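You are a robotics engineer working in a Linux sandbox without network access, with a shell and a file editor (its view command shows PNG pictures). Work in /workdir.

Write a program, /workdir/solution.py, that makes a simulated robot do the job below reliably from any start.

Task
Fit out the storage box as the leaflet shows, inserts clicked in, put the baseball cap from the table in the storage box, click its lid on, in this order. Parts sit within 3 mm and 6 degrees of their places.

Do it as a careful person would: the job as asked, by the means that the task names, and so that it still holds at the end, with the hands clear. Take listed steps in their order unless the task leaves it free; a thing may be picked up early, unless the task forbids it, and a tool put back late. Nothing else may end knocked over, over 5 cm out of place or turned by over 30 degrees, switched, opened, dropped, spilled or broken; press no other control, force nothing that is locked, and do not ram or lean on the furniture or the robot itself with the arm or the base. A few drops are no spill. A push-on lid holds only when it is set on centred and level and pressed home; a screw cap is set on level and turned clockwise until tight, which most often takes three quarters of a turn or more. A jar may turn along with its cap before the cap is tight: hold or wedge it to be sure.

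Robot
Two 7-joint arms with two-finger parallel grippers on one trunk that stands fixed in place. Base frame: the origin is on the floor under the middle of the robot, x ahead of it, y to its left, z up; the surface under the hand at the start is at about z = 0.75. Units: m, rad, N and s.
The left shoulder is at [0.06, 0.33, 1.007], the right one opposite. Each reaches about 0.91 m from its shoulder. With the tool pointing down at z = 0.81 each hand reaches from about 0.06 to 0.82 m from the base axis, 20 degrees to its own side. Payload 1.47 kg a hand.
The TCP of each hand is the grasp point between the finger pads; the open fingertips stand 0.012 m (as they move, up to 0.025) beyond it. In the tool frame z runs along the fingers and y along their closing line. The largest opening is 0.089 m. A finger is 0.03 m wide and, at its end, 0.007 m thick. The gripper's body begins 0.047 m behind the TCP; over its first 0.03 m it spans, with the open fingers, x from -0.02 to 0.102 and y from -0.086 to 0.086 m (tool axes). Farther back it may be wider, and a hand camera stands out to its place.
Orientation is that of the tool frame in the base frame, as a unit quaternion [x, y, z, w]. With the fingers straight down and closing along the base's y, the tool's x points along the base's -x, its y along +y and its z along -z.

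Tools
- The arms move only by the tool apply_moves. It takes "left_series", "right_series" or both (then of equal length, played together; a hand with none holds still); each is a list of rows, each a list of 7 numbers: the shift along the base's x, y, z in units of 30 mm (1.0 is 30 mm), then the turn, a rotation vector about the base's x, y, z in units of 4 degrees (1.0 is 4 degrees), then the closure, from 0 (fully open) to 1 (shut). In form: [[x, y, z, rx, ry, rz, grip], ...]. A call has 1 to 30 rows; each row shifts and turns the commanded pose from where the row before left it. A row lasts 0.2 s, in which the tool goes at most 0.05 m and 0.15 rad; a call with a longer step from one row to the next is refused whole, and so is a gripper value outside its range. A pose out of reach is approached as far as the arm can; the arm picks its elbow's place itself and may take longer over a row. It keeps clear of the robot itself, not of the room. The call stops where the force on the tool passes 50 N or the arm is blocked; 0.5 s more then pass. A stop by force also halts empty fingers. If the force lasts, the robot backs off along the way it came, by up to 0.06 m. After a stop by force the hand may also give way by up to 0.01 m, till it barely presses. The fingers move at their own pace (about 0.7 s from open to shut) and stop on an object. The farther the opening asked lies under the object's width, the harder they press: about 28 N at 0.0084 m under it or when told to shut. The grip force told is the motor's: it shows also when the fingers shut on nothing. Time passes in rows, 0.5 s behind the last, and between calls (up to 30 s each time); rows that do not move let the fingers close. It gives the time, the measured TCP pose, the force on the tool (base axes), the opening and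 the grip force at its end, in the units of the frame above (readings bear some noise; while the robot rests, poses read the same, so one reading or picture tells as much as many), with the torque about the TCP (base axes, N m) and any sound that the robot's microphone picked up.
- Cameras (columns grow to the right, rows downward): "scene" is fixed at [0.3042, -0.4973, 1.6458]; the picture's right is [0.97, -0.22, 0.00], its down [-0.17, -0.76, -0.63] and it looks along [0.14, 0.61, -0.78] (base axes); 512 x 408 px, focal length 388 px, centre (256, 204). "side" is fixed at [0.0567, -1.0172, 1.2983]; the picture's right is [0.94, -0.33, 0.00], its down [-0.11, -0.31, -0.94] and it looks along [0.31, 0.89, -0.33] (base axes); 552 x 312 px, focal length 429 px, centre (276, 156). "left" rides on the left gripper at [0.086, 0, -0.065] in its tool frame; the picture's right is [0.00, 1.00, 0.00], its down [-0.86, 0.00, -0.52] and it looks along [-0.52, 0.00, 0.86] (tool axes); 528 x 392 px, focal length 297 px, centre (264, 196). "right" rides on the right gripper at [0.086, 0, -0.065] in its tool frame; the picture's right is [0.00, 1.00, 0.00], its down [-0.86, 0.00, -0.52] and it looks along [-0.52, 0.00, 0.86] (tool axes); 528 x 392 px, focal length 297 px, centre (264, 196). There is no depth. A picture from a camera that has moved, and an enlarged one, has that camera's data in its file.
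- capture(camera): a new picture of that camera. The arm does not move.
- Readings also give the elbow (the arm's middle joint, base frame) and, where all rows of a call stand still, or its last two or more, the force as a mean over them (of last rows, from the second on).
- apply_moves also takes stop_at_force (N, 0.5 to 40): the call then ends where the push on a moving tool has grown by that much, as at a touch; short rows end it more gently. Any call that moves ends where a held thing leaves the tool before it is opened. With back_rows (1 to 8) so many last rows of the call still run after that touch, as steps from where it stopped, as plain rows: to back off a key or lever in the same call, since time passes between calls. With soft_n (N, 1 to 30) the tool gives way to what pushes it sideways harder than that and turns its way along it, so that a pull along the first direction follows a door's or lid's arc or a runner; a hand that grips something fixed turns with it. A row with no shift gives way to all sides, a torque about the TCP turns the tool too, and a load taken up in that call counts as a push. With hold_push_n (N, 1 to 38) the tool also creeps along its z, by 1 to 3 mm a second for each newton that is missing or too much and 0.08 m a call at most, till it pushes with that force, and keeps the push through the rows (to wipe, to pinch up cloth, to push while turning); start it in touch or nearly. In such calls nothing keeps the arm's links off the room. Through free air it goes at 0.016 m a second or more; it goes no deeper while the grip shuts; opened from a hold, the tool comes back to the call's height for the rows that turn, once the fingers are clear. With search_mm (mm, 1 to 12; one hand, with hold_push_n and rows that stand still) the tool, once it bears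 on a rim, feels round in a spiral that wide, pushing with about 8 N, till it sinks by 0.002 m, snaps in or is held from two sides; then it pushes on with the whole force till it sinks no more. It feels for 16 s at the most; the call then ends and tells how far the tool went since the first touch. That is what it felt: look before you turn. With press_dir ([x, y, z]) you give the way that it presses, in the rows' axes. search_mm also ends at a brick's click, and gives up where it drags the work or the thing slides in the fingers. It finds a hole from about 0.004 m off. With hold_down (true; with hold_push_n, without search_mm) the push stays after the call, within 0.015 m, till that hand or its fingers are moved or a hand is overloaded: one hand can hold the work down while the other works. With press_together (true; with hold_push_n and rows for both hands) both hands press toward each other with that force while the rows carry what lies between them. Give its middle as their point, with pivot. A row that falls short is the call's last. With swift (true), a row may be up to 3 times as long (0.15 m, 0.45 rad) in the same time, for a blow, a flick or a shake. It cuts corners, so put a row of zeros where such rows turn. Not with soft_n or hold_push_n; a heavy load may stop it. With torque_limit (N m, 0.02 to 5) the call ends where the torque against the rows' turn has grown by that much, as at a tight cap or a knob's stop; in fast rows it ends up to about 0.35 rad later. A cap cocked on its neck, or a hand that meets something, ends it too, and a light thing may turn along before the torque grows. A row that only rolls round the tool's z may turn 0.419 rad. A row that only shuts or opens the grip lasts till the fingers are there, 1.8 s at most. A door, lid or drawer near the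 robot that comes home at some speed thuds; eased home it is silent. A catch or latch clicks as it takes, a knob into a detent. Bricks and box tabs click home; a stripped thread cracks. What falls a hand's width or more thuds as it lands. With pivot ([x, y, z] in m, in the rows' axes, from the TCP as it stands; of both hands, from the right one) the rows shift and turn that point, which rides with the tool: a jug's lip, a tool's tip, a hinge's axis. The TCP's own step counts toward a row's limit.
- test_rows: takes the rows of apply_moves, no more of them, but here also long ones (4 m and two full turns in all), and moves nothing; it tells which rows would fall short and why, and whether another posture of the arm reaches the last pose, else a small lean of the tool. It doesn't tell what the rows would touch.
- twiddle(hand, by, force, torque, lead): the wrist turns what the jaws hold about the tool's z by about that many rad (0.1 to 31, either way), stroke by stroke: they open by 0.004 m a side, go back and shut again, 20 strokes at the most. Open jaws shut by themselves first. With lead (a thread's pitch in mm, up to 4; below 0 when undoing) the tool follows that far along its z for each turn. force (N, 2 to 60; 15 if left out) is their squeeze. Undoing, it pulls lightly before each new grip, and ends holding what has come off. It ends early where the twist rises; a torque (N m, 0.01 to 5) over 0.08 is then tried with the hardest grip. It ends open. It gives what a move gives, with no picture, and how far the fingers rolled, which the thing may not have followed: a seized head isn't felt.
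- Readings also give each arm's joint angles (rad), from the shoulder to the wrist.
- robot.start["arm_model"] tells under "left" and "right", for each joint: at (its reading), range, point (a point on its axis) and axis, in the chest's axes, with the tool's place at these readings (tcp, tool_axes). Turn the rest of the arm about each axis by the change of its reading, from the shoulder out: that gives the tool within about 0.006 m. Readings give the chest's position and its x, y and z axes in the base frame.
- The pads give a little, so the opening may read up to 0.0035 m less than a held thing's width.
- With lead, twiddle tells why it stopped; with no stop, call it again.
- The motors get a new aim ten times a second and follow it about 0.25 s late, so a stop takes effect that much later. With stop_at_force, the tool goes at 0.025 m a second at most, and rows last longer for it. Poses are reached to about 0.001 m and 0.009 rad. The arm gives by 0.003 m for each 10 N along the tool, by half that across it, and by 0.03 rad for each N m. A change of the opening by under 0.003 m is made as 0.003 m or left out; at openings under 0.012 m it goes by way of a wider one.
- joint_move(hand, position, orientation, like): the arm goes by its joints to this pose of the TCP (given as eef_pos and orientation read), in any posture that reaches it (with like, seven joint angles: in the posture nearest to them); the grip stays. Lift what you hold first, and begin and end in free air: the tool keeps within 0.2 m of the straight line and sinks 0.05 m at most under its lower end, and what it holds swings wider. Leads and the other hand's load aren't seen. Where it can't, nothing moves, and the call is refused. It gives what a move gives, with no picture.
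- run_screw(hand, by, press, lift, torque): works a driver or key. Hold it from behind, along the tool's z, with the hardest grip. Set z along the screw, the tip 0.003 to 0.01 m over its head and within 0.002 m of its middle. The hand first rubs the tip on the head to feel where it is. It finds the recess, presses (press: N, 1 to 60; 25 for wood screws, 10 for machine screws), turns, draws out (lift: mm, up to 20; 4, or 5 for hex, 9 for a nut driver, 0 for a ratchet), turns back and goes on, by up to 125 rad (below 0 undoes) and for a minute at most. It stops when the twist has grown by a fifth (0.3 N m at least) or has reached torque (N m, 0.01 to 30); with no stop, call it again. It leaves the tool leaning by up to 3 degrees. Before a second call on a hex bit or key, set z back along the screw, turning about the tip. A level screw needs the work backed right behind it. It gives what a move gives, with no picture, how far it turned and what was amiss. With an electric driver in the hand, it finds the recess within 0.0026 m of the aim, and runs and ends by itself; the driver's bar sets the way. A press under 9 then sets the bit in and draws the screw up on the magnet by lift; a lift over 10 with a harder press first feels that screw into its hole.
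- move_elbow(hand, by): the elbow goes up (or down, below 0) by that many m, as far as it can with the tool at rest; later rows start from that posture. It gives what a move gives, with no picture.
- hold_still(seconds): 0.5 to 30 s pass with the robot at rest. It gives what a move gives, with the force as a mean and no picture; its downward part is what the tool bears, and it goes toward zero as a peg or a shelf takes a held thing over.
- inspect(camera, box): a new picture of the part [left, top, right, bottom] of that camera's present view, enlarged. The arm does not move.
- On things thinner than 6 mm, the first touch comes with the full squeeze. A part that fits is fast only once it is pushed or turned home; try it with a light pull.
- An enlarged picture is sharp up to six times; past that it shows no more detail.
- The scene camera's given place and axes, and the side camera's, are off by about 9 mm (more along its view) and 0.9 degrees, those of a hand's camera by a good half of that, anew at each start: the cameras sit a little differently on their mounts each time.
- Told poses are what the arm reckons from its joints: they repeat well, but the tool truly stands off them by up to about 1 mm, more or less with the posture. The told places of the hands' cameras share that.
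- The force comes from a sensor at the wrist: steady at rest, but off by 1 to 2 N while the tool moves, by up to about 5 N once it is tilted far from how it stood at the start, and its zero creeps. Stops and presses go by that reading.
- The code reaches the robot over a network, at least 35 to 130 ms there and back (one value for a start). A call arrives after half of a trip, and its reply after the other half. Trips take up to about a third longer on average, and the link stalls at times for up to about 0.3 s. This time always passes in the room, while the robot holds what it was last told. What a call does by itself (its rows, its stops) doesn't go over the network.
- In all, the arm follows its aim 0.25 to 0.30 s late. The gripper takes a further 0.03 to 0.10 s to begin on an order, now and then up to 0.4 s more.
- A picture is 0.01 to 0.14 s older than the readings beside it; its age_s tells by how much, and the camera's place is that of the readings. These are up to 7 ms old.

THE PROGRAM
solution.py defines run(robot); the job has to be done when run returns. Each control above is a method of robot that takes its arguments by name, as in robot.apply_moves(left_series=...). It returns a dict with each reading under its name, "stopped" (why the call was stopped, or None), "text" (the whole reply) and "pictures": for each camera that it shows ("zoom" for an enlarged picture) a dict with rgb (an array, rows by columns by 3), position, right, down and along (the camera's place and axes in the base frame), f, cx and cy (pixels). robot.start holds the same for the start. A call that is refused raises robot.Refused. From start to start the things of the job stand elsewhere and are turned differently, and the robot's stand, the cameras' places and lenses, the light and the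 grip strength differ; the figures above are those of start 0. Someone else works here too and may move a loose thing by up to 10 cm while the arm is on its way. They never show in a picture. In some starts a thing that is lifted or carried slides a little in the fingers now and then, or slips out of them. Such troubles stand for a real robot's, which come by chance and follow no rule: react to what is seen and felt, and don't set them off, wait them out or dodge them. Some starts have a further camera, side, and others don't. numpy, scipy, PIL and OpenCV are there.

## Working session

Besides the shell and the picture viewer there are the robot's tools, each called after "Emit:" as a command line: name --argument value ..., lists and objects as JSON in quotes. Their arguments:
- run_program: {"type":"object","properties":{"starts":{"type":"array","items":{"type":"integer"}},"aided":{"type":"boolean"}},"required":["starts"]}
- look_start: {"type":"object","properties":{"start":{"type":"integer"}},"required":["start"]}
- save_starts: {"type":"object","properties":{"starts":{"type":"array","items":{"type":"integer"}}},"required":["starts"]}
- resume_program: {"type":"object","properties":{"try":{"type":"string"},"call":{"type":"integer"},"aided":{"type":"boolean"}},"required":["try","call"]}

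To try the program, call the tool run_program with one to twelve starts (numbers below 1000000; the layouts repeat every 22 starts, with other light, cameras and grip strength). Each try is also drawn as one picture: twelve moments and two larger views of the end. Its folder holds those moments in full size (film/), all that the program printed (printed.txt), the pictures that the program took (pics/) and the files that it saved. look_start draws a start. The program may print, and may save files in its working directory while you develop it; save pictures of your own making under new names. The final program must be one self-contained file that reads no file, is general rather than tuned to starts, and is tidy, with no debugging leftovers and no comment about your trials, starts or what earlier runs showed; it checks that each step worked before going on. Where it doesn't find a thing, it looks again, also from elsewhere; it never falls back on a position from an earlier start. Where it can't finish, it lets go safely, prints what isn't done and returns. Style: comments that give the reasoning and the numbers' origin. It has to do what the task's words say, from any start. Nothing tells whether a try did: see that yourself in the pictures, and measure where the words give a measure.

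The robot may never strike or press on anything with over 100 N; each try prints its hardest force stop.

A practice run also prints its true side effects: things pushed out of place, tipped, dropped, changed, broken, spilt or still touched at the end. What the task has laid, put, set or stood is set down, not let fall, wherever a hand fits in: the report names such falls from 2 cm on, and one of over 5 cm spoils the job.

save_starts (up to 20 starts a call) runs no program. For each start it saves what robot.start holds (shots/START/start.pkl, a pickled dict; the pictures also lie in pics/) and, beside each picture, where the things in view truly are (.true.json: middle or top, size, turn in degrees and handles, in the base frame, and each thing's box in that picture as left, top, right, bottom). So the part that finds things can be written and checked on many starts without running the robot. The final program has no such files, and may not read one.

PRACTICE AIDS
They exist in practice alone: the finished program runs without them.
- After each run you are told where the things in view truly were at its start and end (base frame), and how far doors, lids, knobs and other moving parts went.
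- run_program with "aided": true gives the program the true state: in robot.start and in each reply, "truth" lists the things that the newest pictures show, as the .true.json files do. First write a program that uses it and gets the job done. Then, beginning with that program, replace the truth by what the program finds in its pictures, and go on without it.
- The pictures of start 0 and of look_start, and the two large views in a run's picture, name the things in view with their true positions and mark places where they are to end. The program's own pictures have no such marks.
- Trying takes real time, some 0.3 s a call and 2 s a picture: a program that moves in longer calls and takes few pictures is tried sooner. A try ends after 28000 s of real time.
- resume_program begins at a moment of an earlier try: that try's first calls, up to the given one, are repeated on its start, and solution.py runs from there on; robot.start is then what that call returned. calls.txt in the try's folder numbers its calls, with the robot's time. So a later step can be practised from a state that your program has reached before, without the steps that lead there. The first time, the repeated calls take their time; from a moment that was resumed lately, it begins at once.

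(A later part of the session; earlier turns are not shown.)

```bash
cd /workdir; cat src/a_base.py src/c_arm.py
```

```text
from functools import lru_cache, partial
from itertools import islice, product, takewhile

import cv2
import numpy as np
from scipy.ndimage import gaussian_filter1d, map_coordinates
from scipy.optimize import least_squares
from scipy.spatial.transform import Rotation

MM = 0.001
UP = np.array([0.0, 0.0, 1.0])
TABLE = 0.75                  # height of the table top, from the task


class Trouble(Exception):
    """A step did not work out; the message says what was seen or felt."""


# ---------------------------------------------------------------- geometry

def unit(v):
    v = np.asarray(v, float)
    return v / np.linalg.norm(v, axis=-1, keepdims=True)


def heading(degrees):
    """Level unit vector, counted from the base's x towards its y."""
    return np.array([np.cos(np.radians(degrees)), np.sin(np.radians(degrees)), 0.0])


def bearing(v):
    return np.degrees(np.arctan2(v[1], v[0]))


def apart(a, b):
    """Distance between two points as seen from above."""
    return np.hypot(a[0] - b[0], a[1] - b[1])


def wrap(degrees, period=360):
    return (degrees + period / 2) % period - period / 2


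def turn(axis, degrees):
    return Rotation.from_rotvec(np.radians(degrees) * unit(axis)).as_matrix()


def angle_between(a, b):
    return np.degrees(np.arccos(np.clip(unit(a) @ unit(b), -1, 1)))


def axes_from(z, x):
    """Rotation whose z is given and whose x lies as near to the given x as it can."""
    z = unit(z)
    x = unit(x - z * (z @ x))
    return np.c_[x, np.cross(z, x), z]


class Pose:
    """A rigid frame; calling it takes points from that frame into the outer one."""

    def __init__(self, R=None, t=(0, 0, 0)):
        self.R = np.eye(3) if R is None else np.asarray(R, float)
        self.t = np.array(t, float)

    @staticmethod
    def level(x, y, z, yaw=0.0):
        return Pose(turn(UP, yaw), (x, y, z))

    def __call__(self, points):
        return np.asarray(points, float) @ self.R.T + self.t

    def __mul__(self, other):
        return Pose(self.R @ other.R, self(other.t))

    def inverse(self):
        return Pose(self.R.T, -self.t @ self.R)

    def shifted(self, by):
        return Pose(self.R, self.t + by)

    def nudged(self, step):
        """Shifted by step[:3] and turned by the rotation vector step[3:], both in its own axes."""
        return self * Pose(Rotation.from_rotvec(step[3:]).as_matrix(), step[:3])

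    @property
    def yaw(self):
        return bearing(self.R[:, 0])

    @property
    def tilt(self):
        return angle_between(self.R[:, 2], UP)


def circle(radius, z, centre=(0, 0), count=32):
    """Points of a level circle and their outward normals."""
    normals = np.array([heading(a) for a in np.arange(count) * 360 / count])
    return normals * radius + [*centre, z], normals


def rounded_rectangle(half_x, half_y, radius, z, step=0.006):
    """Points of a level rounded rectangle and their outward normals, in order round it."""
    points, normals = [], []
    corners = np.array([[1, 1, 0], [-1, 1, 0], [-1, -1, 0], [1, -1, 0]]) * [half_x - radius, half_y - radius, 0]
    for k, corner in enumerate(corners):
        count = max(2, int(radius * np.pi / 2 / step))
        for a in 90 * (k + (np.arange(count) + 0.5) / count):
            points.append(corner + radius * heading(a))
            normals.append(heading(a))
        side = corners[(k + 1) % 4] - corner
        count = int(np.linalg.norm(side) / step)
        for share in (np.arange(count) + 0.5) / count:
            points.append(corner + share * side + radius * heading(90 * (k + 1)))
            normals.append(heading(90 * (k + 1)))
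    return np.array(points) + z * UP, np.array(normals)


# ---------------------------------------------------------------- the gripper's shape

OPEN_GAP = 0.0888


def tip_depth(gap):
    """How far the fingertips stand beyond the TCP. Each finger swings on a 55 mm link,
    which gives the 12 mm (open) to 25 mm of the robot's description."""
    return np.sqrt(0.055 ** 2 - (gap / 2 - 0.0089) ** 2) - 0.030


def finger_blocks(gap):
    """Boxes (low corner, high corner) in the tool frame round the pads and what backs them."""
    y, tip = gap / 2, tip_depth(gap)
    one = np.array([[[-0.015, y, tip - 0.040], [0.016, y + 0.007, tip - 0.004]],
                    [[-0.012, y, tip - 0.004], [0.012, y + 0.007, tip]],
                    [[-0.008, y, tip - 0.062], [0.008, y + 0.0145, tip - 0.015]],
                    [[-0.014, y, tip - 0.068], [0.014, y + 0.022, tip - 0.042]]])
    return np.r_[one, np.sort(one * [1, -1, 1], axis=1)]


def block_corners(blocks):
    pick = np.array([[i, j, k] for i in (0, 1) for j in (0, 1) for k in (0, 1)])
    return blocks[:, pick, [0, 1, 2]]


# ---------------------------------------------------------------- pictures

# The hand camera in the tool frame, from the robot's description.
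MOUNT = Pose(axes_from([-0.5173, 0, 0.8558], np.array([0.0, 1, 0])), (0.0864, 0, -0.065))


class Eye:
    """What is known of one hand camera: how it really sits and how it renders the table's colour."""

    def __init__(self):
        self.mount = MOUNT
        self.white = np.zeros(2)


class View:
    """One picture, with the camera's place and the channels that edges are looked for in."""

    def __init__(self, picture, eye, tcp=(0, 0, 0), gap=OPEN_GAP):
        # The camera is placed from the TCP's reading, so that what it sees is in the terms the arm moves in.
        u, _, v = np.linalg.svd(np.c_[picture["right"], picture["down"], picture["along"]])
        self.tool = Pose(u @ v @ MOUNT.R.T, tcp)
        self.camera = self.tool * eye.mount
        self.focal = picture["f"]
        self.centre = np.array([picture["cx"], picture["cy"]]) - 0.5
        self.rgb = picture["rgb"].astype(np.float32)
        self.grey = self.rgb.mean(axis=2)
        # Log ratios to green hardly change with shade; the table's own are taken as white.
        # The 4 counts keep the grain of dark pixels from passing for colour.
        log = np.log(cv2.GaussianBlur(self.rgb, (0, 0), 0.6) + 4)
        self.red = log[..., 0] - log[..., 1] - np.float32(eye.white[0])
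        self.blue = log[..., 2] - log[..., 1] - np.float32(eye.white[1])
        # For placing an edge a channel has to be linear. This one is nil on the wood, lit or shaded.
        self.warmth = self.rgb[..., 0] - np.float32(np.exp(eye.white[0] + 0.1)) * self.rgb[..., 1]
        hidden = np.zeros(self.grey.shape, np.uint8)
        for corners in block_corners(finger_blocks(gap)):
            outline = cv2.convexHull(np.round(self.project(self.tool(corners))).astype(np.int32))
            cv2.fillConvexPoly(hidden, outline, 1)
        self.free = 1 - cv2.dilate(hidden, np.ones((5, 5), np.uint8)).astype(np.float32)

    def project(self, points):
        local = (points - self.camera.t) @ self.camera.R
        return self.focal * local[..., :2] / np.maximum(local[..., 2:], 0.005) + self.centre

    def ray(self, pixels):
        plane = (np.asarray(pixels, float) - self.centre) / self.focal
        return np.concatenate([plane, np.ones_like(plane[..., :1])], -1) @ self.camera.R.T

    def at_height(self, pixels, z):
        ray = self.ray(pixels)
        return self.camera.t + ray * (z - self.camera.t[2]) / ray[..., 2:]

    def pixel_size(self, point):
        return (point - self.camera.t) @ self.camera.R[:, 2] / self.focal

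    @staticmethod
    def sample(channel, pixels):
        return map_coordinates(channel, [pixels[..., 1], pixels[..., 0]], order=1)

    def shows(self, points):
        """Which points lie in the picture and not behind a finger."""
        return self.sample(self.free, self.project(points)) > 0.99

    def colour_mask(self, red, blue):
        """Pixels whose two colour ratios lie in the given ranges."""
        inside = (red[0] < self.red) & (self.red < red[1]) & (blue[0] < self.blue) & (self.blue < blue[1])
        return inside * self.free


class Map:
    """A view redrawn as seen from straight above, true to scale at one height. Rows run along y.
    All maps of a view cover the same ground."""

    def __init__(self, view, z, cell, reach=0.6):
        height, width = view.grey.shape
        rays = view.ray([[0, 0], [width, 0], [0, height], [width, height]])
        rays[:, 2] = np.minimum(rays[:, 2], -0.05)
        foot = view.camera.t[:2]
        spread = np.clip(rays[:, :2] * (TABLE - view.camera.t[2]) / rays[:, 2:], -reach, reach)
        self.origin, self.cell, self.z = foot + spread.min(axis=0), cell, z
        columns, rows = (np.ptp(spread, axis=0) / cell).astype(int)
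        pixels = view.project(self.point(*np.meshgrid(np.arange(columns), np.arange(rows))))
        self.pixels = np.clip(pixels, -9, 9999).astype(np.float32)
        self.free = self.of(view.free) > 0.99

    def point(self, column, row):
        return np.stack([self.origin[0] + column * self.cell, self.origin[1] + row * self.cell,
                         np.full(np.shape(row), self.z)], -1)

    def of(self, channel):
        return cv2.remap(channel.astype(np.float32), self.pixels, None, cv2.INTER_LINEAR)

    def disc_mean(self, image, outer, inner=0.0):
        """Mean of a map over a disc, or over the band between two radii, round each cell."""
        span = np.arange(-int(outer / self.cell), int(outer / self.cell) + 1) * self.cell
        radius = np.hypot(*np.meshgrid(span, span))
        kernel = ((radius <= outer) & (radius >= inner)).astype(np.float32)
        return cv2.filter2D(image.astype(np.float32), -1, kernel / kernel.sum(), borderType=cv2.BORDER_CONSTANT)

    def drawn(self, points, yaw, filled=False):
        """A kernel for filter2D that holds an outline (or all inside it), turned by yaw and summing to 1."""
        half = int(np.linalg.norm(points[:, :2], axis=1).max() / self.cell) + 2
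        kernel = np.zeros((2 * half + 1, 2 * half + 1), np.uint8)
        corners = np.round(16 * ((points @ turn(UP, yaw).T)[:, :2] / self.cell + half)).astype(np.int32)
        if filled:
            cv2.fillPoly(kernel, [corners], 255, shift=4)
        else:
            cv2.polylines(kernel, [corners], True, 255, lineType=cv2.LINE_AA, shift=4)
        return kernel.astype(np.float32) / kernel.sum()

    def best_places(self, layers, yaws, most, filled=False):
        """Level poses at which outlines cover most of their maps, best first; layers are (map, outline) pairs."""
        best, best_yaw = np.full(self.free.shape, -1.0), np.zeros(self.free.shape)
        for yaw in yaws:
            score = sum(cv2.filter2D(image, -1, self.drawn(points, yaw, filled), borderType=cv2.BORDER_CONSTANT)
                        for image, points in layers)
            best_yaw[score > best] = yaw
            best = np.maximum(best, score)
        return [Pose.level(*p, self.value(best_yaw, p)) for p in self.peaks(best, 1e-4, 0.015, most)]

    def value(self, image, point):
        """A map's value at a point; the nearest one, for a point off the map."""
        column, row = np.round((point[:2] - self.origin) / self.cell).astype(int)
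        return image[np.clip(row, 0, image.shape[0] - 1), np.clip(column, 0, image.shape[1] - 1)]

    def peaks(self, score, least, spacing, most=12):
        """Places of the highest scores over the least one, no nearer to each other than given."""
        score, found = np.array(score, np.float32), []
        while len(found) < most:
            _, best, _, cell = cv2.minMaxLoc(score)
            if best < least:
                break
            found.append(self.point(*cell))
            cv2.circle(score, cell, int(spacing / self.cell), least - 1, -1)
        return found


# ---------------------------------------------------------------- fitting outlines

def find_edges(channel, pixels, normals, reach, kind):
    """Look along each normal for the strongest feature, to a fraction of a pixel.
    kind: 'fall' or 'rise' for a step going outward, 'bright' or 'dark' for a thin line.
    Gives the offsets and the features' strengths (0 where there is none in reach)."""
    steps = np.arange(-reach - 3, reach + 3.01, 0.25)
    line = pixels[:, None] + steps[:, None] * normals[:, None]
    along = normals[:, None, ::-1] * [-1, 1]
    profile = sum(View.sample(channel, line + k * along) for k in (-2, -1, 0, 1, 2)) / 5
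    if kind in ("fall", "rise"):
        response = gaussian_filter1d(profile, 3.0, axis=1, order=1) * (4 if kind == "rise" else -4)
    else:
        response = gaussian_filter1d(profile, 3.6, axis=1, order=2, truncate=6) * (16 if kind == "dark" else -16)
    best = response[:, 12:-12].argmax(axis=1) + 12
    before, top, after = (response[np.arange(len(best)), best + k] for k in (-1, 0, 1))
    fraction = np.clip(0.5 * (before - after) / np.minimum(before - 2 * top + after, -1e-9), -1, 1)
    return steps[best] + 0.25 * fraction, top * (top >= before) * (top >= after)


class Contour:
    """Model points with outward normals, and the feature that a picture has there."""

    def __init__(self, points, normals, channel, kind, least, tangents=None):
        self.points, self.normals, self.channel, self.kind, self.least = points, normals, channel, kind, least
        self.tangents = np.cross(UP, normals) if tangents is None else tangents

    def match(self, view, pose, reach):
        """Model points, pixels found for them, normals in the picture, and how many were in view."""
        pixels = view.project(pose(self.points))
        along = view.project(pose(self.points + 1e-4 * self.tangents)) - pixels
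        outward = view.project(pose(self.points + 1e-4 * self.normals)) - pixels
        normals = unit(along[:, ::-1] * [1, -1] + 1e-12)
        normals *= np.where((normals * outward).sum(axis=1) < 0, -1, 1)[:, None]
        offsets, strengths = find_edges(self.channel, pixels, normals, reach, self.kind)
        found = pixels + offsets[:, None] * normals
        seen = np.all([view.sample(view.free, pixels + k * normals) > 0.99 for k in (-3, 3)], axis=0)
        good = seen & (strengths > self.least)
        good &= np.all([view.sample(view.free, found + k * normals) > 0.99 for k in (-2, 2)], axis=0)
        return self.points[good], found[good], normals[good], seen.sum()


def silhouette(view, pose, vertices, channel, least, count=48):
    """The outline of a convex solid in this view, as a contour where the channel falls outward."""
    pixels = view.project(pose(vertices))
    order = cv2.convexHull(pixels.astype(np.float32), returnPoints=False)[:, 0]
    loop = vertices[np.r_[order, order[0]]]
    run = np.r_[0, np.cumsum(np.linalg.norm(np.diff(pixels[np.r_[order, order[0]]], axis=0), axis=1))]
    marks = (np.arange(count) + 0.5) * run[-1] / count
    points = np.stack([np.interp(marks, run, loop[:, k]) for k in range(3)], axis=1)
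    tangents = unit(np.diff(loop, axis=0)[np.searchsorted(run, marks) - 1])
    return Contour(points, unit(points - vertices.mean(axis=0)), channel, "fall", least, tangents)


def fit_pose(views, guess, contours, leeway, reaches):
    """Move a guessed pose till the model's contours lie on the pictures' edges.
< truncated lines 336-371 >
...)]


def calibrate(eye, pictures):
    """Find how the camera really sits from the open fingers, which stand at a known place in every
    picture: black against the mean of the changing backgrounds. Tells whether that worked."""
    points = np.concatenate([np.linspace(a, b, n) for a, b, n in FINGER_OUTLINE]) * MM
    tangents = np.concatenate([np.tile(unit(np.subtract(b, a)), (n, 1)) for a, b, n in FINGER_OUTLINE])
    normals = unit(points - [0.008, 0.047, -0.005])
    points, tangents, normals = (np.r_[v, v * [1, -1, 1]] for v in (points, tangents, normals))
    view = View(dict(pictures[0], rgb=np.mean([p["rgb"] for p in pictures], axis=0)), Eye())
    view.free[:] = 1
    view.camera = Pose()
    # First a grid over the mount's shift, scored by the step in brightness across the outline.
    soft = np.log(cv2.GaussianBlur(view.grey, (0, 0), 1.5) + 10)
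    grid = np.stack(np.meshgrid(np.arange(-14, 15), np.arange(-14, 15), np.arange(-20, 21, 2)), -1).reshape(-1, 3) * MM
    tool = MOUNT.inverse()
    along = view.project(tool(points + 1e-4 * tangents)) - view.project(tool(points))
    across = unit(along[:, ::-1] * [1, -1])
    across *= np.sign((across * (view.project(tool(points + 1e-4 * normals)) - view.project(tool(points)))).sum(1))[:, None]
    pixels = view.project(tool(points[::3]) + grid[:, None])
    inner, outer = (view.sample(soft, pixels + k * across[::3]) for k in (-3, 3))
    best = grid[(np.clip(outer - inner, -1, 1) * (inner > 0)).sum(axis=1).argmax()]
    outline = Contour(points, normals, view.grey, "rise", 4, tangents)
    tool, share, _ = fit_pose([view], tool.shifted(best), lambda *_: [outline], [0.005] * 3 + [1] * 3, (5, 3, 2, 2))
    eye.mount = tool.inverse()
    return share > 0.6


def balance(eye, picture):
    """Take the table's colour as white. It is the commonest nearly grey colour in a view from above."""
    eye.white = np.zeros(2)
    view = View(picture, eye)
    colours = np.stack([cv2.blur(c, (5, 5))[(view.free > 0) & (view.grey > 45)] for c in (view.red, view.blue)], 1)
    white = np.array([0.03, 0.07])         # the lilac table under neutral light
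    for radius in (0.15, 0.08, 0.05):
        near = colours[np.linalg.norm(colours - white, axis=1) < radius]
        white = np.median(near, axis=0) if len(near) else white
    eye.white = white


# ---------------------------------------------------------------- the arms

TRAVEL = TABLE + 0.21         # TCP height at which a held part clears the box's rim even if the move sags by 5 cm
SQUEEZE = 0.010               # asking this much under a thing's width gives the full grip


def hand(facing, lean=0.0):
    """Tool axes with the fingers down and the camera's side towards `facing`; `lean` swings the fingers
    that way, which lifts the camera. At a lean of 31 degrees the camera looks straight down."""
    return turn(UP, facing) @ turn([0, -1, 0], lean) @ np.diag([1.0, -1, -1])


def facing_of(R):
    return bearing(R[:, 1]) + 90


def step_between(a, b):
    return np.r_[b.t - a.t, Rotation.from_matrix(b.R @ a.R.T).as_rotvec()]


def looking_at(point, distance, facing, slant=0.0):
    """Tool pose whose camera sees the point from that far, slanting outward from straight down."""
    R = hand(facing, 31.15 + slant)
    return Pose(R, point - R @ MOUNT((0, 0, distance)))


class Chain:
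    """An arm's joints, for telling beforehand what it can reach."""

    def __init__(self, start, side):
        model, chest = start["arm_model"][side], np.array(start["chest position"])
        self.at, self.limits = np.array(model["at"]), np.array(model["range"])
        self.points, self.axes = np.array(model["point"]) + chest, unit(model["axis"])
        self.tool = Pose(np.array(model["tool_axes"]).T, np.array(model["tcp"]) + chest)
        self.shoulder = self.points[0]

    def forward(self, angles):
        """The tool's pose, and a point on each joint's axis and its direction."""
        frame, points, axes = Pose(), [], []
        for point, axis, R in zip(self.points, self.axes, Rotation.from_rotvec(self.axes * (angles - self.at)[:, None]).as_matrix()):
            points.append(frame(point))
            axes.append(frame.R @ axis)
            frame = frame * Pose(R, point - R @ point)
        return frame * self.tool, np.array(points), np.array(axes)

    def solve(self, target, seed=None):
        """Joint angles for a pose, 0.1 rad inside the limits, or None. Unless seeded otherwise the arm
        points at the target with its elbow up."""
        if seed is None:
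            wrist = target((0, 0, -0.2))
            azimuth = bearing(wrist - self.shoulder)
            roll = np.radians(wrap(facing_of(target.R) - azimuth))
            seed = [np.radians(azimuth) * np.sign(self.axes[0, 2]), 0.2, 0, 1.3, 0, 1.1, roll * np.sign(self.axes[6] @ -self.tool.R[:, 2])]
        angles = np.array(seed, float)
        for _ in range(40):
            pose, points, axes = self.forward(angles)
            # An error of 1 rad is weighed as 0.3 m.
            error = np.r_[target.t - pose.t, 0.3 * Rotation.from_matrix(target.R @ pose.R.T).as_rotvec()]
            if np.linalg.norm(error) < 0.001:
                return angles
            J = np.r_[np.cross(axes, pose.t - points).T, 0.3 * axes.T]
            step = J.T @ np.linalg.solve(J @ J.T + 3e-4 * np.eye(6), error)
            angles = np.clip(angles + step * min(1, 0.4 / np.abs(step).max()), *(self.limits + [0.1, -0.1]).T)
        return None


class Arm:
    """One arm with its gripper and camera."""

    def __init__(self, robot, side, readings):
        self.robot, self.side, self.readings = robot, side, readings
        self.chain, self.eye = Chain(robot.start, side), Eye()
        self.closure = 1 - min(1.0, self.gap / 0.0885)
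        self.snapped = False
        self.free_force = self.force

    # ----- readings

    def read(self, name):
        return np.array(self.readings[f"{self.side}_{name}"])

    @property
    def pose(self):
        return Pose(Rotation.from_quat(self.read("orientation")).as_matrix(), self.read("eef_pos"))

    @property
    def gap(self):
        return float(self.read("finger_gap"))

    @property
    def force(self):
        return self.read("ft_force")

    @property
    def stopped(self):
        return self.readings["stopped"]

    @property
    def balked(self):
        # Where the upper arm stands upright or the wrist is straight, the arm takes only very short rows.
        return not self.stopped and "from this posture" in self.readings["text"]

    @property
    def gripping(self):
        # The motor's force shows also on nothing, but only with the fingers shut. Folded cloth is 2 mm thick.
        return self.gap > 0.001 and self.read("grasp_force") > 1.5

    def note(self, reply):
        self.readings.update(reply)
        heard = " ".join(line for line in reply["text"].splitlines() if line.startswith("heard"))
        self.snapped |= "snap" in heard or "click" in heard
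        if "left the tool" in (self.stopped or ""):
            raise Trouble(f"what the {self.side} hand held has slipped out")

    def picture(self):
        return self.robot.capture(camera=self.side)["pictures"][self.side]

    def look(self):
        return View(self.picture(), self.eye, self.pose.t, self.gap)

    # ----- reach

    def azimuth(self, point):
        return bearing(point - self.chain.shoulder)

    def roll(self, target):
        """How far the hand is rolled from facing straight away from the shoulder."""
        return wrap(facing_of(target.R) - self.azimuth(target((0, 0, -0.2))))

    def reaches(self, target, fold=3.0):
        """Whether the pose can be reached with 15 mm to spare, 20 degrees inside the wrist's range of roll,
        and with the elbow folded by less than `fold` (its stop is at 3.16 rad)."""
        wrist = target((0, 0, -0.25))
        if abs(self.roll(target)) > 155 or np.linalg.norm(wrist - self.chain.shoulder) > 0.73:
            return False
        if apart(wrist, self.chain.shoulder * [1, -1, 1]) < 0.19:        # the other arm's upper arm is there
            return False
        angles = self.chain.solve(target.shifted(0.015 * heading(self.azimuth(target.t))))
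        return angles is not None and angles[3] < fold

    # ----- moves

    def rows(self, steps):
        """Steps (shift in m, rotation vector in rad) as the robot takes them, 30 to a call."""
        rows = [[*(np.array(step[:3]) / 0.03), *(np.degrees(step[3:]) / 4), self.closure] for step in steps]
        return [{f"{self.side}_series": rows[first:first + 30]} for first in range(0, len(rows), 30)]

    def play(self, steps, settle=0, **options):
        """Make steps, one a row, and then rest for `settle` rows."""
        for call in self.rows(list(steps) + [np.zeros(6)] * settle):
            self.note(self.robot.apply_moves(**call, **options))
            if self.stopped or self.balked:
                return

    def shift(self, by, pace=0.01, settle=0, **options):
        """Shift in a straight line, `pace` metres a row."""
        goal = self.pose.t + by
        for _ in range(4):
            count = max(1, int(np.ceil(np.linalg.norm(by) / pace)))
            self.play([np.r_[np.divide(by, count), 0, 0, 0]] * count, settle, **options)
            if not self.balked:
                return
            by, pace = goal - self.pose.t, min(pace / 2, 0.002)

    def error_to(self, target):
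        return step_between(self.pose, target)

    def line_to(self, target, pace):
        """Poses along a straight line, both ends included. The hand turns about the vertical the way round
        that keeps its roll in range."""
        here = self.pose
        swing = 0.0
        if max(abs(here.R[2, 1]), abs(target.R[2, 1])) < 0.7:
            before, after = (self.roll(p) + self.azimuth(p((0, 0, -0.2))) for p in (here, target))
            swing = after - before
        rest = Rotation.from_matrix(turn(UP, -swing) @ target.R @ here.R.T).as_rotvec()
        count = int(max(1, np.ceil(np.linalg.norm(target.t - here.t) / pace),
                        np.ceil((np.radians(abs(swing)) + np.linalg.norm(rest)) / min(0.13, 5 * pace))))
        return [Pose(turn(UP, swing * s) @ Rotation.from_rotvec(rest * s).as_matrix() @ here.R, here.t + s * (target.t - here.t))
                for s in np.linspace(0, 1, count + 1)]

    def follow(self, poses, **options):
        self.play(map(step_between, poses, poses[1:]), settle=1, **options)

    def can_follow(self, poses):
        """Whether the arm, from the posture it is in, keeps to these poses."""
        poses = poses[:-1:-(-len(poses) // 30)] + poses[-1:]
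        reply = self.robot.test_rows(**self.rows(map(step_between, poses, poses[1:]))[0])
        return "short" not in reply["text"]

    def move(self, target, pace=0.03, within=0.003, guard=None):
        """Go straight to a pose through free air, and correct what the readings show to be left over.
        With a guard (N), meeting something ends the move."""
        options = {"stop_at_force": guard} if guard else {}
        for _ in range(4):
            self.follow(self.line_to(target, pace), **options)
            left = np.linalg.norm(self.error_to(target) * [1, 1, 1, 0.1, 0.1, 0.1])
            if left < within or self.stopped and (guard or left > 0.02):
                break
            if self.balked:
                pace = min(pace / 2, 0.002)
        if left > max(2 * within, 0.004):
            raise Trouble(f"the {self.side} hand stopped {left / MM:.0f} mm short ({self.stopped or 'out of reach'})")

    def rise(self, height=TRAVEL):
        if self.pose.t[2] < height - 0.005:
            self.shift((height - self.pose.t[2]) * UP, pace=0.02)

    def repose(self, target, seed=None):
        """Go to a pose by the joints, into the posture that Chain.solve finds."""
        angles = self.chain.solve(target, seed)
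        if angles is None:
            raise Trouble(f"the {self.side} arm has no posture for a pose it needs")
        self.note(self.robot.joint_move(hand=self.side, position=list(target.t), like=list(angles),
                                        orientation=list(Rotation.from_matrix(target.R).as_quat())))

    def travel(self, target, within=0.003):
        """Go to a pose, by way of a safe height unless it is close by. Along straight lines the elbow and
        the wrist creep towards their stops, so the long way is made by the joints, into a fresh posture."""
        if apart(target.t, self.pose.t) > 0.04 or np.linalg.norm(self.error_to(target)[3:]) > 0.3:
            self.rise()
            above = Pose(target.R, (*target.t[:2], max(target.t[2], TRAVEL)))
            try:
                self.repose(above)
            except self.robot.Refused:
                self.move(above, within=0.01)
        # Down among the things it goes slowly enough for the robot's own force stop to act in time.
        self.move(target, 0.012 if target.t[2] < min(TRAVEL, self.pose.t[2]) - 0.02 else 0.03, within)

    def open_to(self, gap):
        self.closure = float(np.clip(1 - gap / OPEN_GAP, 0, 1))
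        self.play([], settle=1)

    # ----- contact

    def touch(self, depth):
        """Go down slowly till something bears the hand; tells whether that happened within the depth."""
        bottom, self.free_force = self.pose.t[2] - depth, self.force
        for _ in range(5):
            self.shift(min(-0.0005, bottom - self.pose.t[2]) * UP, pace=0.0015, stop_at_force=3)
            if not self.stopped:
                return False
            # A moving tool's force reading is off by up to 2 N, so the stop is confirmed by a push at rest.
            height = self.pose.t[2]
            self.shift(-0.002 * UP, settle=2)
            if self.force[2] - self.free_force[2] > 1.2:
                self.shift((0.002 - height + self.pose.t[2]) * UP)
                return True
        return False

    def press(self, most, sink=0.004):
        """From a touch, push straight down till something snaps, the force is `most` or the tool has
        sunk that far; then take the load off. The arm gives 0.3 to 0.7 mm a newton and bends outward as
        it does, so each step also takes back what it finds of sideways drift and force."""
        start, sent, give = self.pose, np.zeros(6), 0.0004
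        for _ in range(30):
            push = self.force - self.free_force
            if self.snapped or push[2] > most - 1 or start.t[2] - self.pose.t[2] > sink:
                break
            if push[2] > 8:
                give = np.clip((self.pose.t[2] - start.t[2] - sent[2]) / push[2], 0.0002, 0.001)
            step = self.error_to(start)
            step[:2] += 0.0003 * push[:2]
            step[2] = -min(0.003, (most - push[2]) * give)
            self.play([step])
            if self.stopped:
                return
            sent += step
        self.play([-(sent + self.error_to(start)) / 2] * 2)
```

```bash
cd /workdir; cat src/d_plan.py
```

```text
# ---------------------------------------------------------------- planning grips

@lru_cache(None)
def hand_points(gap):
    """Points all over the fingers, the gripper, its camera and the wrist, in the tool frame."""
    linkage = np.interp(gap, [0.004, 0.040, OPEN_GAP], [0.0586, 0.073, 0.086])
    body = np.array([[[-0.016, -linkage, -0.075], [0.016, linkage, -0.040]],
                     [[-0.037, -0.060, -0.160], [0.037, 0.060, -0.060]],
                     [[-0.057, -0.025, -0.135], [-0.037, 0.025, -0.100]],         # the box on its back
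                     [[0.068, -0.018, -0.160], [0.104, 0.018, -0.047]],           # the camera on its stalk
                     [[-0.055, -0.055, -0.300], [0.055, 0.055, -0.160]]])
    grids = [np.meshgrid(*(np.linspace(a, b, int((b - a) / step) + 2) for a, b in zip(*block)))
             for blocks, step in ((finger_blocks(gap), 0.008), (body, 0.02)) for block in blocks]
    return np.concatenate([np.stack(grid, -1).reshape(-1, 3) for grid in grids])


class Ground:
    """Heights on a grid over the table: of the floor that parts may lie on, and of all that stands on it.
    What clears them where it ends up also clears them on its way straight down."""
    CELL, CORNER, SHAPE = 0.002, np.array([0.0, -0.8]), (900, 560)
    MARGINS = (0.002, 0.005, 0.010, 0.020, 0.040)

    def __init__(self):
        self.floor = np.full(self.SHAPE, TABLE, np.float32)
        self.top = self.floor.copy()
        self.widened = {}

    def cells(self, points):
        cells = np.round((np.asarray(points)[..., :2] - self.CORNER) / self.CELL).astype(np.int32)
        return np.clip(cells, 0, np.array(self.SHAPE[::-1], np.int32) - 1)

    def cover(self, points):
        return cv2.fillConvexPoly(np.zeros(self.SHAPE, np.uint8), cv2.convexHull(self.cells(points)), 1) > 0

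    def stand(self, points, top=None):
        """Enter a convex thing, as high all over as its highest point."""
        cover = self.cover(points)
        self.top[cover] = np.maximum(self.top[cover], points[:, 2].max() if top is None else top)

    def lay(self, points):
        """Enter a floor, in place of whatever was entered there before."""
        cover = self.cover(points)
        self.floor[cover] = self.top[cover] = points[:, 2].mean()

    def floor_at(self, points):
        return self.floor[tuple(self.cells(points).T[::-1])]

    def depth(self, points, margin):
        """How far the points would have to rise to clear everything within a margin sideways."""
        if margin not in self.widened:
            size = 2 * round(margin / self.CELL) + 1
            self.widened[margin] = cv2.dilate(self.top, cv2.getStructuringElement(cv2.MORPH_ELLIPSE, (size, size)))
        return (self.widened[margin][tuple(self.cells(points).T[::-1])] - points[:, 2]).max()

    def room(self, points):
        """The widest of the margins by which the points stay clear of everything sideways; 0 if none."""
        return max(takewhile(lambda margin: self.depth(points, margin) < -0.0005, self.MARGINS), default=0.0)

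    def over(self, poses, points):
        """A path through the poses' places, raised till the tool's points pass 2 cm over and beside everything.
        It stays as low as that allows, so that what slips out has no great way to fall."""
        heights = np.array([pose.t[2] + self.depth(pose(points), 0.020) + 0.020 for pose in poses])
        heights[[0, -1]] = np.maximum(heights[[0, -1]], [poses[0].t[2], poses[-1].t[2]])
        # The arm cuts corners, so it climbs a step early, and by 25 mm a step at most.
        steps = np.abs(np.subtract.outer(*[np.arange(len(poses))] * 2))
        heights = (heights - 0.025 * np.maximum(steps - 1, 0)).max(axis=1)
        climb = np.arange(poses[0].t[2], heights[0] - 1e-4, 0.02)
        return [Pose(pose.R, (*pose.t[:2], z)) for pose, z in zip(poses[:1] * len(climb) + poses, np.r_[climb, heights])]

    def stance(self, part):
        """A level frame at the part's underside; its x runs along the part, if that has a length.
        The floor's height is surer than a picture's, unless the part is clearly propped up."""
        floor, underside = self.floor_at(part.pose.t), part.pose.t[2] - (0.010 if part.lying else part.kind.middle)
        yaw = bearing(part.pose.R[:, 2]) if part.lying else part.pose.yaw if part.kind in (Rest, Support) else 0.0
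        return Pose.level(*part.pose.t[:2], floor if underside < floor + 0.003 else underside, yaw)


def chart_ground(board, box, cap, parts, fitted):
    """The ground with these things on it; `fitted` is the support's pose once it is in the box."""
    ground = Ground()
    ground.lay(board(BOARD_OUTLINE[0]))
    # The leaflet leans behind the box. It is given a wide berth, since it is not measured.
    ground.stand(box.t + np.array([[x, y, 0.4] for x in (0.24, 0.6) for y in (-0.17, 0.3)]))
    ground.stand(box(rounded_rectangle(0.113, 0.180, 0.050, BOX_RIM)[0]))
    for inset, z in ((0.0, 0.075), (0.0035, 0.050), (0.007, 0.027), (0.011, BOX_FLOOR + PLATE)):      # its walls taper
        ground.lay(box(rounded_rectangle(0.105 - inset, 0.172 - inset, 0.040, z)[0]))
    if fitted is not None:
        for x in (-RIB_X, RIB_X):
            ground.stand(fitted([[x + side, y, RIB_TOP] for side in (-0.002, 0.002) for y in RIB_SPAN]))
        for centre in SOCKETS:
            ground.stand(fitted(circle(0.0137, SOCKET_TOP, centre)[0]))
        for centre in RING_PEGS + [(x, REST_SEAT[1]) for x in (-0.022, 0.022)]:
            ground.stand(fitted(circle(0.005, 0.0165, centre)[0]))
    if cap is not None:
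        ground.stand(cap.outline, TABLE + 0.06)
    for part in parts:
        ground.stand(part.corners)
    return ground


class Grip:
    """One way to take a part, in the frame of its stance. The fingers' lowest corner is `clear` above the
    underside, the middle of their tips `ahead` of the point `at`; they come down `spare` wider than needed.
    seats: the part can go into the box like this. put_lean: the hand's lean for setting it down."""

    def __init__(self, part, facing, lean, clear, ahead=0.0, at=(0, 0), width=None, spare=0.016,
                 seats=False, put_lean=None, cost=0.0):
        self.lean, self.seats, self.cost = lean, seats, cost + (spare < 0.01)
        self.put_lean = lean if put_lean is None else put_lean
        self.width = width or part.kind.width
        self.opening = self.width + spare
        R = hand(facing, lean)
        lowest = (block_corners(finger_blocks(self.width)) @ R[2]).min()
        reach = ahead - tip_depth(self.width) * np.sin(np.radians(lean))
        self.tool = Pose(R, reach * heading(facing) + [*at, clear - lowest])
        if part.lying:
            inside = Pose(axes_from(heading(0), -UP), 0.010 * UP)
        else:
            inside = Pose.level(0, 0, part.kind.middle, 0 if part.kind is Support else facing)
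        self.held = self.tool.inverse() * (inside * OVER if part.upside_down else inside)


LEANS = (-10, 0, 10, 25, 40, 55)


def grips(part, level):
    """All ways of taking a part. The leans that seat it keep the camera and the gripper's back off the
    box's walls: 15 degrees across the box, 25 along it. Higher grips get the fingers over the board's edge."""
    for spare in (0.016, 0.008):
        def grip(*where, **how):
            return Grip(part, *where, spare=spare, **how)

        if part.kind is Support:
            # By a rib, where its arch is high. The wrist can't roll to face the robot, so in the box the
            # hand faces the ribs' end.
            for x, y, facing, lean in product((-RIB_X, RIB_X), (0.040, 0.025, 0.055), (90, -90), (0, 15)):
                yield grip(facing, lean, 0.018, at=(x, y), seats=facing == 90, cost=40 * abs(y - 0.04) + lean / 50)
        elif part.kind is Rest:
            for facing, lean, clear in product((0, 180), (15,) + LEANS, (0.003, 0.0095)):
                yield grip(facing, lean, clear, seats=lean == 15, cost=200 * clear + abs(lean) / 40)
            for facing, lean, x in product((0, 180), LEANS, (-0.025, 0.025)):
                yield grip(facing, lean, 0.003, at=(x, 0), cost=5)
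        elif part.kind is Ring:
            for facing, lean, clear in product(range(0, 360, 15), LEANS, (0.0015, 0.0055, 0.0095)):
                yield grip(facing, lean, clear, lean / 4 * MM, seats=level and lean == 25 and clear < 0.002,
                           cost=300 * clear + abs(lean - 20) / 40)
        elif part.upside_down:
            # Set down tilted by 50 degrees or more it falls on its side, and which way its top then points is known.
            for facing, lean in product(range(0, 360, 15), (25, 35)):
                yield grip(facing, lean, 0.013, 0.005, put_lean=-25, cost=(35 - lean) / 20)
        elif not part.lying:
            # The lower 13 mm stay free for the socket, which is 9.4 mm deep.
            for facing, lean in product(range(0, 360, 15), LEANS):
                yield grip(facing, lean, 0.013, 0.005, seats=level and lean == 25, cost=abs(lean - 20) / 40)
        else:
            # A quarter turn about the closing line raises the end that the hand faces. Leaning back by more than
            # 25 degrees would put the camera on the table, forward by more than 65 the gripper's back.
            for facing in (0,) if part.sure else (0, 180):
                yield grip(facing, -25, 0.002, 0.003, put_lean=65)
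            # Where that doesn't fit, it is first moved into the open, by its side or by its ends.
            for facing, lean, ahead, clear in product((0, 180), LEANS, (0, -0.008, 0.008), (0.002, 0.007)):
                yield grip(facing, lean, clear, ahead, cost=5 + 200 * clear + abs(lean) / 40)
                yield grip(facing + 90, lean, clear, ahead, width=0.030, cost=6 + 200 * clear + abs(lean) / 40)


def free_grips(arm, part, ground, useful):
    """The grips that the arm can make without touching anything else, best first. If they are to be useful,
    only those that seat the part or turn it."""
    stance, rated = ground.stance(part), []
    # A picture tells the tilt only to some 7 degrees. Mostly it comes from lying half on the board.
    level = ground.floor_at(part.corners).max() <= ground.floor_at(part.t) and abs(part.pose.R[2, 2]) > 0.97
    for grip in grips(part, level):
        tool = stance * grip.tool
        if grip.seats or grip.put_lean != grip.lean or not useful:
            room = ground.room(tool(np.r_[hand_points(grip.opening), hand_points(grip.width)]))
            if room:
                rated.append((grip.cost + 0.008 / room + abs(arm.roll(tool)) / 120, grip, tool))
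    for _, grip, tool in sorted(rated, key=lambda r: r[0]):
        if arm.reaches(tool) and arm.reaches(Pose(tool.R, (*tool.t[:2], TRAVEL))):
            yield grip


def settled(kind, pose, floor, sure):
    """How a part that is let go in this pose comes to rest on a floor."""
    axis = pose.R[:, 2]
    if Part(kind, pose).lying:
        return Part(kind, Pose(axes_from(axis * [1, 1, 0], UP), (*pose.t[:2], floor + 0.010)), sure=sure)
    return Part(kind, Pose.level(*pose.t[:2], floor + kind.middle, pose.yaw), sure=sure)


def free_spot(arm, arms, part, grip, ground, nearest_x):
    """Where to set a part down in the open, so that the next grip stands it up or takes it to the box: the
    tool's pose and the part as it will lie there, or None. The spots lie where both arms (left first) reach."""
    kind, rated = part.kind, []
    for x, y, roll in product(np.arange(nearest_x, 0.62, 0.03), np.arange(-0.21, 0.22, 0.03),
                              range(-150, 151, 15 if kind is Support else 50)):
        R = hand(arm.azimuth(np.array([x, y, 0])) + roll, grip.put_lean) @ grip.held.R
        corners = kind.corners @ R.T
        footprint = np.concatenate([share * corners for share in np.linspace(0, 1, 6)]) * [1, 1, 0] + [x, y, 0]
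        floors = ground.floor_at(np.r_[footprint, corners + 0.012 * unit(corners) + [x, y, 0]])
        # Small parts need a level floor; the support may lie over the board's edge.
        if kind is not Support and np.ptp(floors) > 0.001 or (floors == np.float32(TABLE + BOX_FLOOR + PLATE)).any():
            continue
        room = ground.room(footprint + (floors.max() + 0.002) * UP)
        if room > 0.005:
            pose = Pose(R, (x, y, floors.max() - corners[:, 2].min()))
            rated.append((0.04 / room + 8 * np.hypot(x - 0.47, y) + abs(roll) / 120, pose, floors.max()))
    for _, pose, floor in sorted(rated, key=lambda r: r[0])[:300]:
        tool, after = pose * grip.held.inverse(), settled(kind, pose, floor, part.sure)
        if ground.room(tool(hand_points(grip.opening))) > 0.002 and arm.reaches(tool):
            if any(any(free_grips(other, after, ground, True)) for other in arms[:1 + after.lying]):
                return tool, after
    return None


# The lid has no handle and is wider than the jaws. It is pinched flat at its near left corner, where
# that stands out over the table's edge. It is hollow and would droop between flat pads. With its skirt
# behind the pads, which end 42 mm from the tips, the lower finger curls up into the hollow and holds it
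# within 10 degrees of level, and it can't slide out.
LID_PINCH, LID_GAP = 0.051, 0.012
LID_CARRY = TABLE + 0.23      # its far corner, 0.38 m out, clears the rim even if it droops by twice as much
LID_SEAT = 0.093              # its lower edge above the table when it lies on the box
# That hold only lets go downward, so the lid is laid on the long rims with the pinched end standing out
# by the finger's length, and slid home along them.
LID_OUT = 0.066
LID_LAID = Pose.level(0, -LID_OUT, LID_SEAT)
SIDEWAYS = np.array([-1.3, 1.1, 0.05, 1.15, 1.4, 1.7, -0.7])      # the left arm's posture for a level hand there


def lid_grip(angle):
    """The tool in the lid's frame, its fingers level and turned that far from the lid's length towards the robot's right."""
    half_x, half_y, radius = LID_SIZE
    along = heading(90 - angle)
    corner = np.array([radius - half_x, radius - half_y, LID_TOP / 2])
    return Pose(np.c_[np.cross(UP, along), UP, along], corner + (LID_PINCH - radius - tip_depth(LID_GAP)) * along)


def plan_lid(arm, lid, box, edge, nearest_x):
    """Where to slide the lid, and the grip on it, so that the arm is neither stretched at the table's edge
    nor folded up at the box. Nearer than nearest_x it would stand out over the table's near edge as well,
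    and tip; farther than the box it would come near the leaflet."""
    rated = []
    if abs(wrap(lid.yaw + 90)) > 8:
        lid = Pose.level(*lid.t, -90)
    slides = [x - lid.t[0] for x in [lid.t[0], *np.arange(nearest_x, box.t[0], 0.03)] if x > nearest_x - 0.01]
    for angle, slide in product(range(15, 76, 5), slides):
        grip = lid_grip(angle)
        low = (lid * grip)(hand_points(0.045))
        outward = edge + 0.008 - low[low[:, 2] < TABLE + 0.004, 1].min()
        place = lid.shifted([slide, max(outward, min(0, edge - 0.04 - lid.t[1])), 0])
        if place.t[1] > edge - 0.035:            # it would tip off
            continue
        pick, put = place * grip, box * LID_LAID * grip
        back = -pick.R[:, 2]
        for spare in (0.035, 0.015):
            out = spare * heading(arm.azimuth(pick((0, 0, -0.25))))
            postures = [SIDEWAYS]
            for pose in (pick.shifted(out), pick.shifted(0.06 * back + out), pick.shifted((LID_CARRY - TABLE) * UP),
                         put, put.shifted(-0.066 * put.R[:, 2])):
                postures.append(arm.chain.solve(pose, postures[-1]))
                if postures[-1] is None:
                    break
            else:
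                folded = max(0, postures[-1][3] - 2.7)
                rated.append((8 * folded + abs(angle - 35) / 40 + 10 * abs(slide) + 0.02 / spare, place, grip))
                break
    if not rated:
        raise Trouble("the arm can't both take the lid where it lies and reach the box with it")
    return min(rated, key=lambda r: r[0])[1:]


def way_out(arm, corners, cap, box):
    """The shortest level shift that draws the lifted support out from under the cap and stays off the box."""
    def hull(points):
        return cv2.convexHull(points[:, :2].astype(np.float32))

    def meets(points, outline):
        return cv2.intersectConvexConvex(hull(points), hull(outline))[0] > 0

    walls = box(rounded_rectangle(0.110, 0.177, 0.050, 0)[0])
    for distance, direction in product(np.arange(0, 0.17, 0.02), range(0, 360, 15)):
        by = distance * heading(direction)
        if not meets(corners + by, cap.outline) and not (distance and meets(np.r_[corners + by / 8, corners + by], walls)):
            if not distance or arm.reaches(arm.pose.shifted(by)):
                return by
    return np.zeros(3)
```

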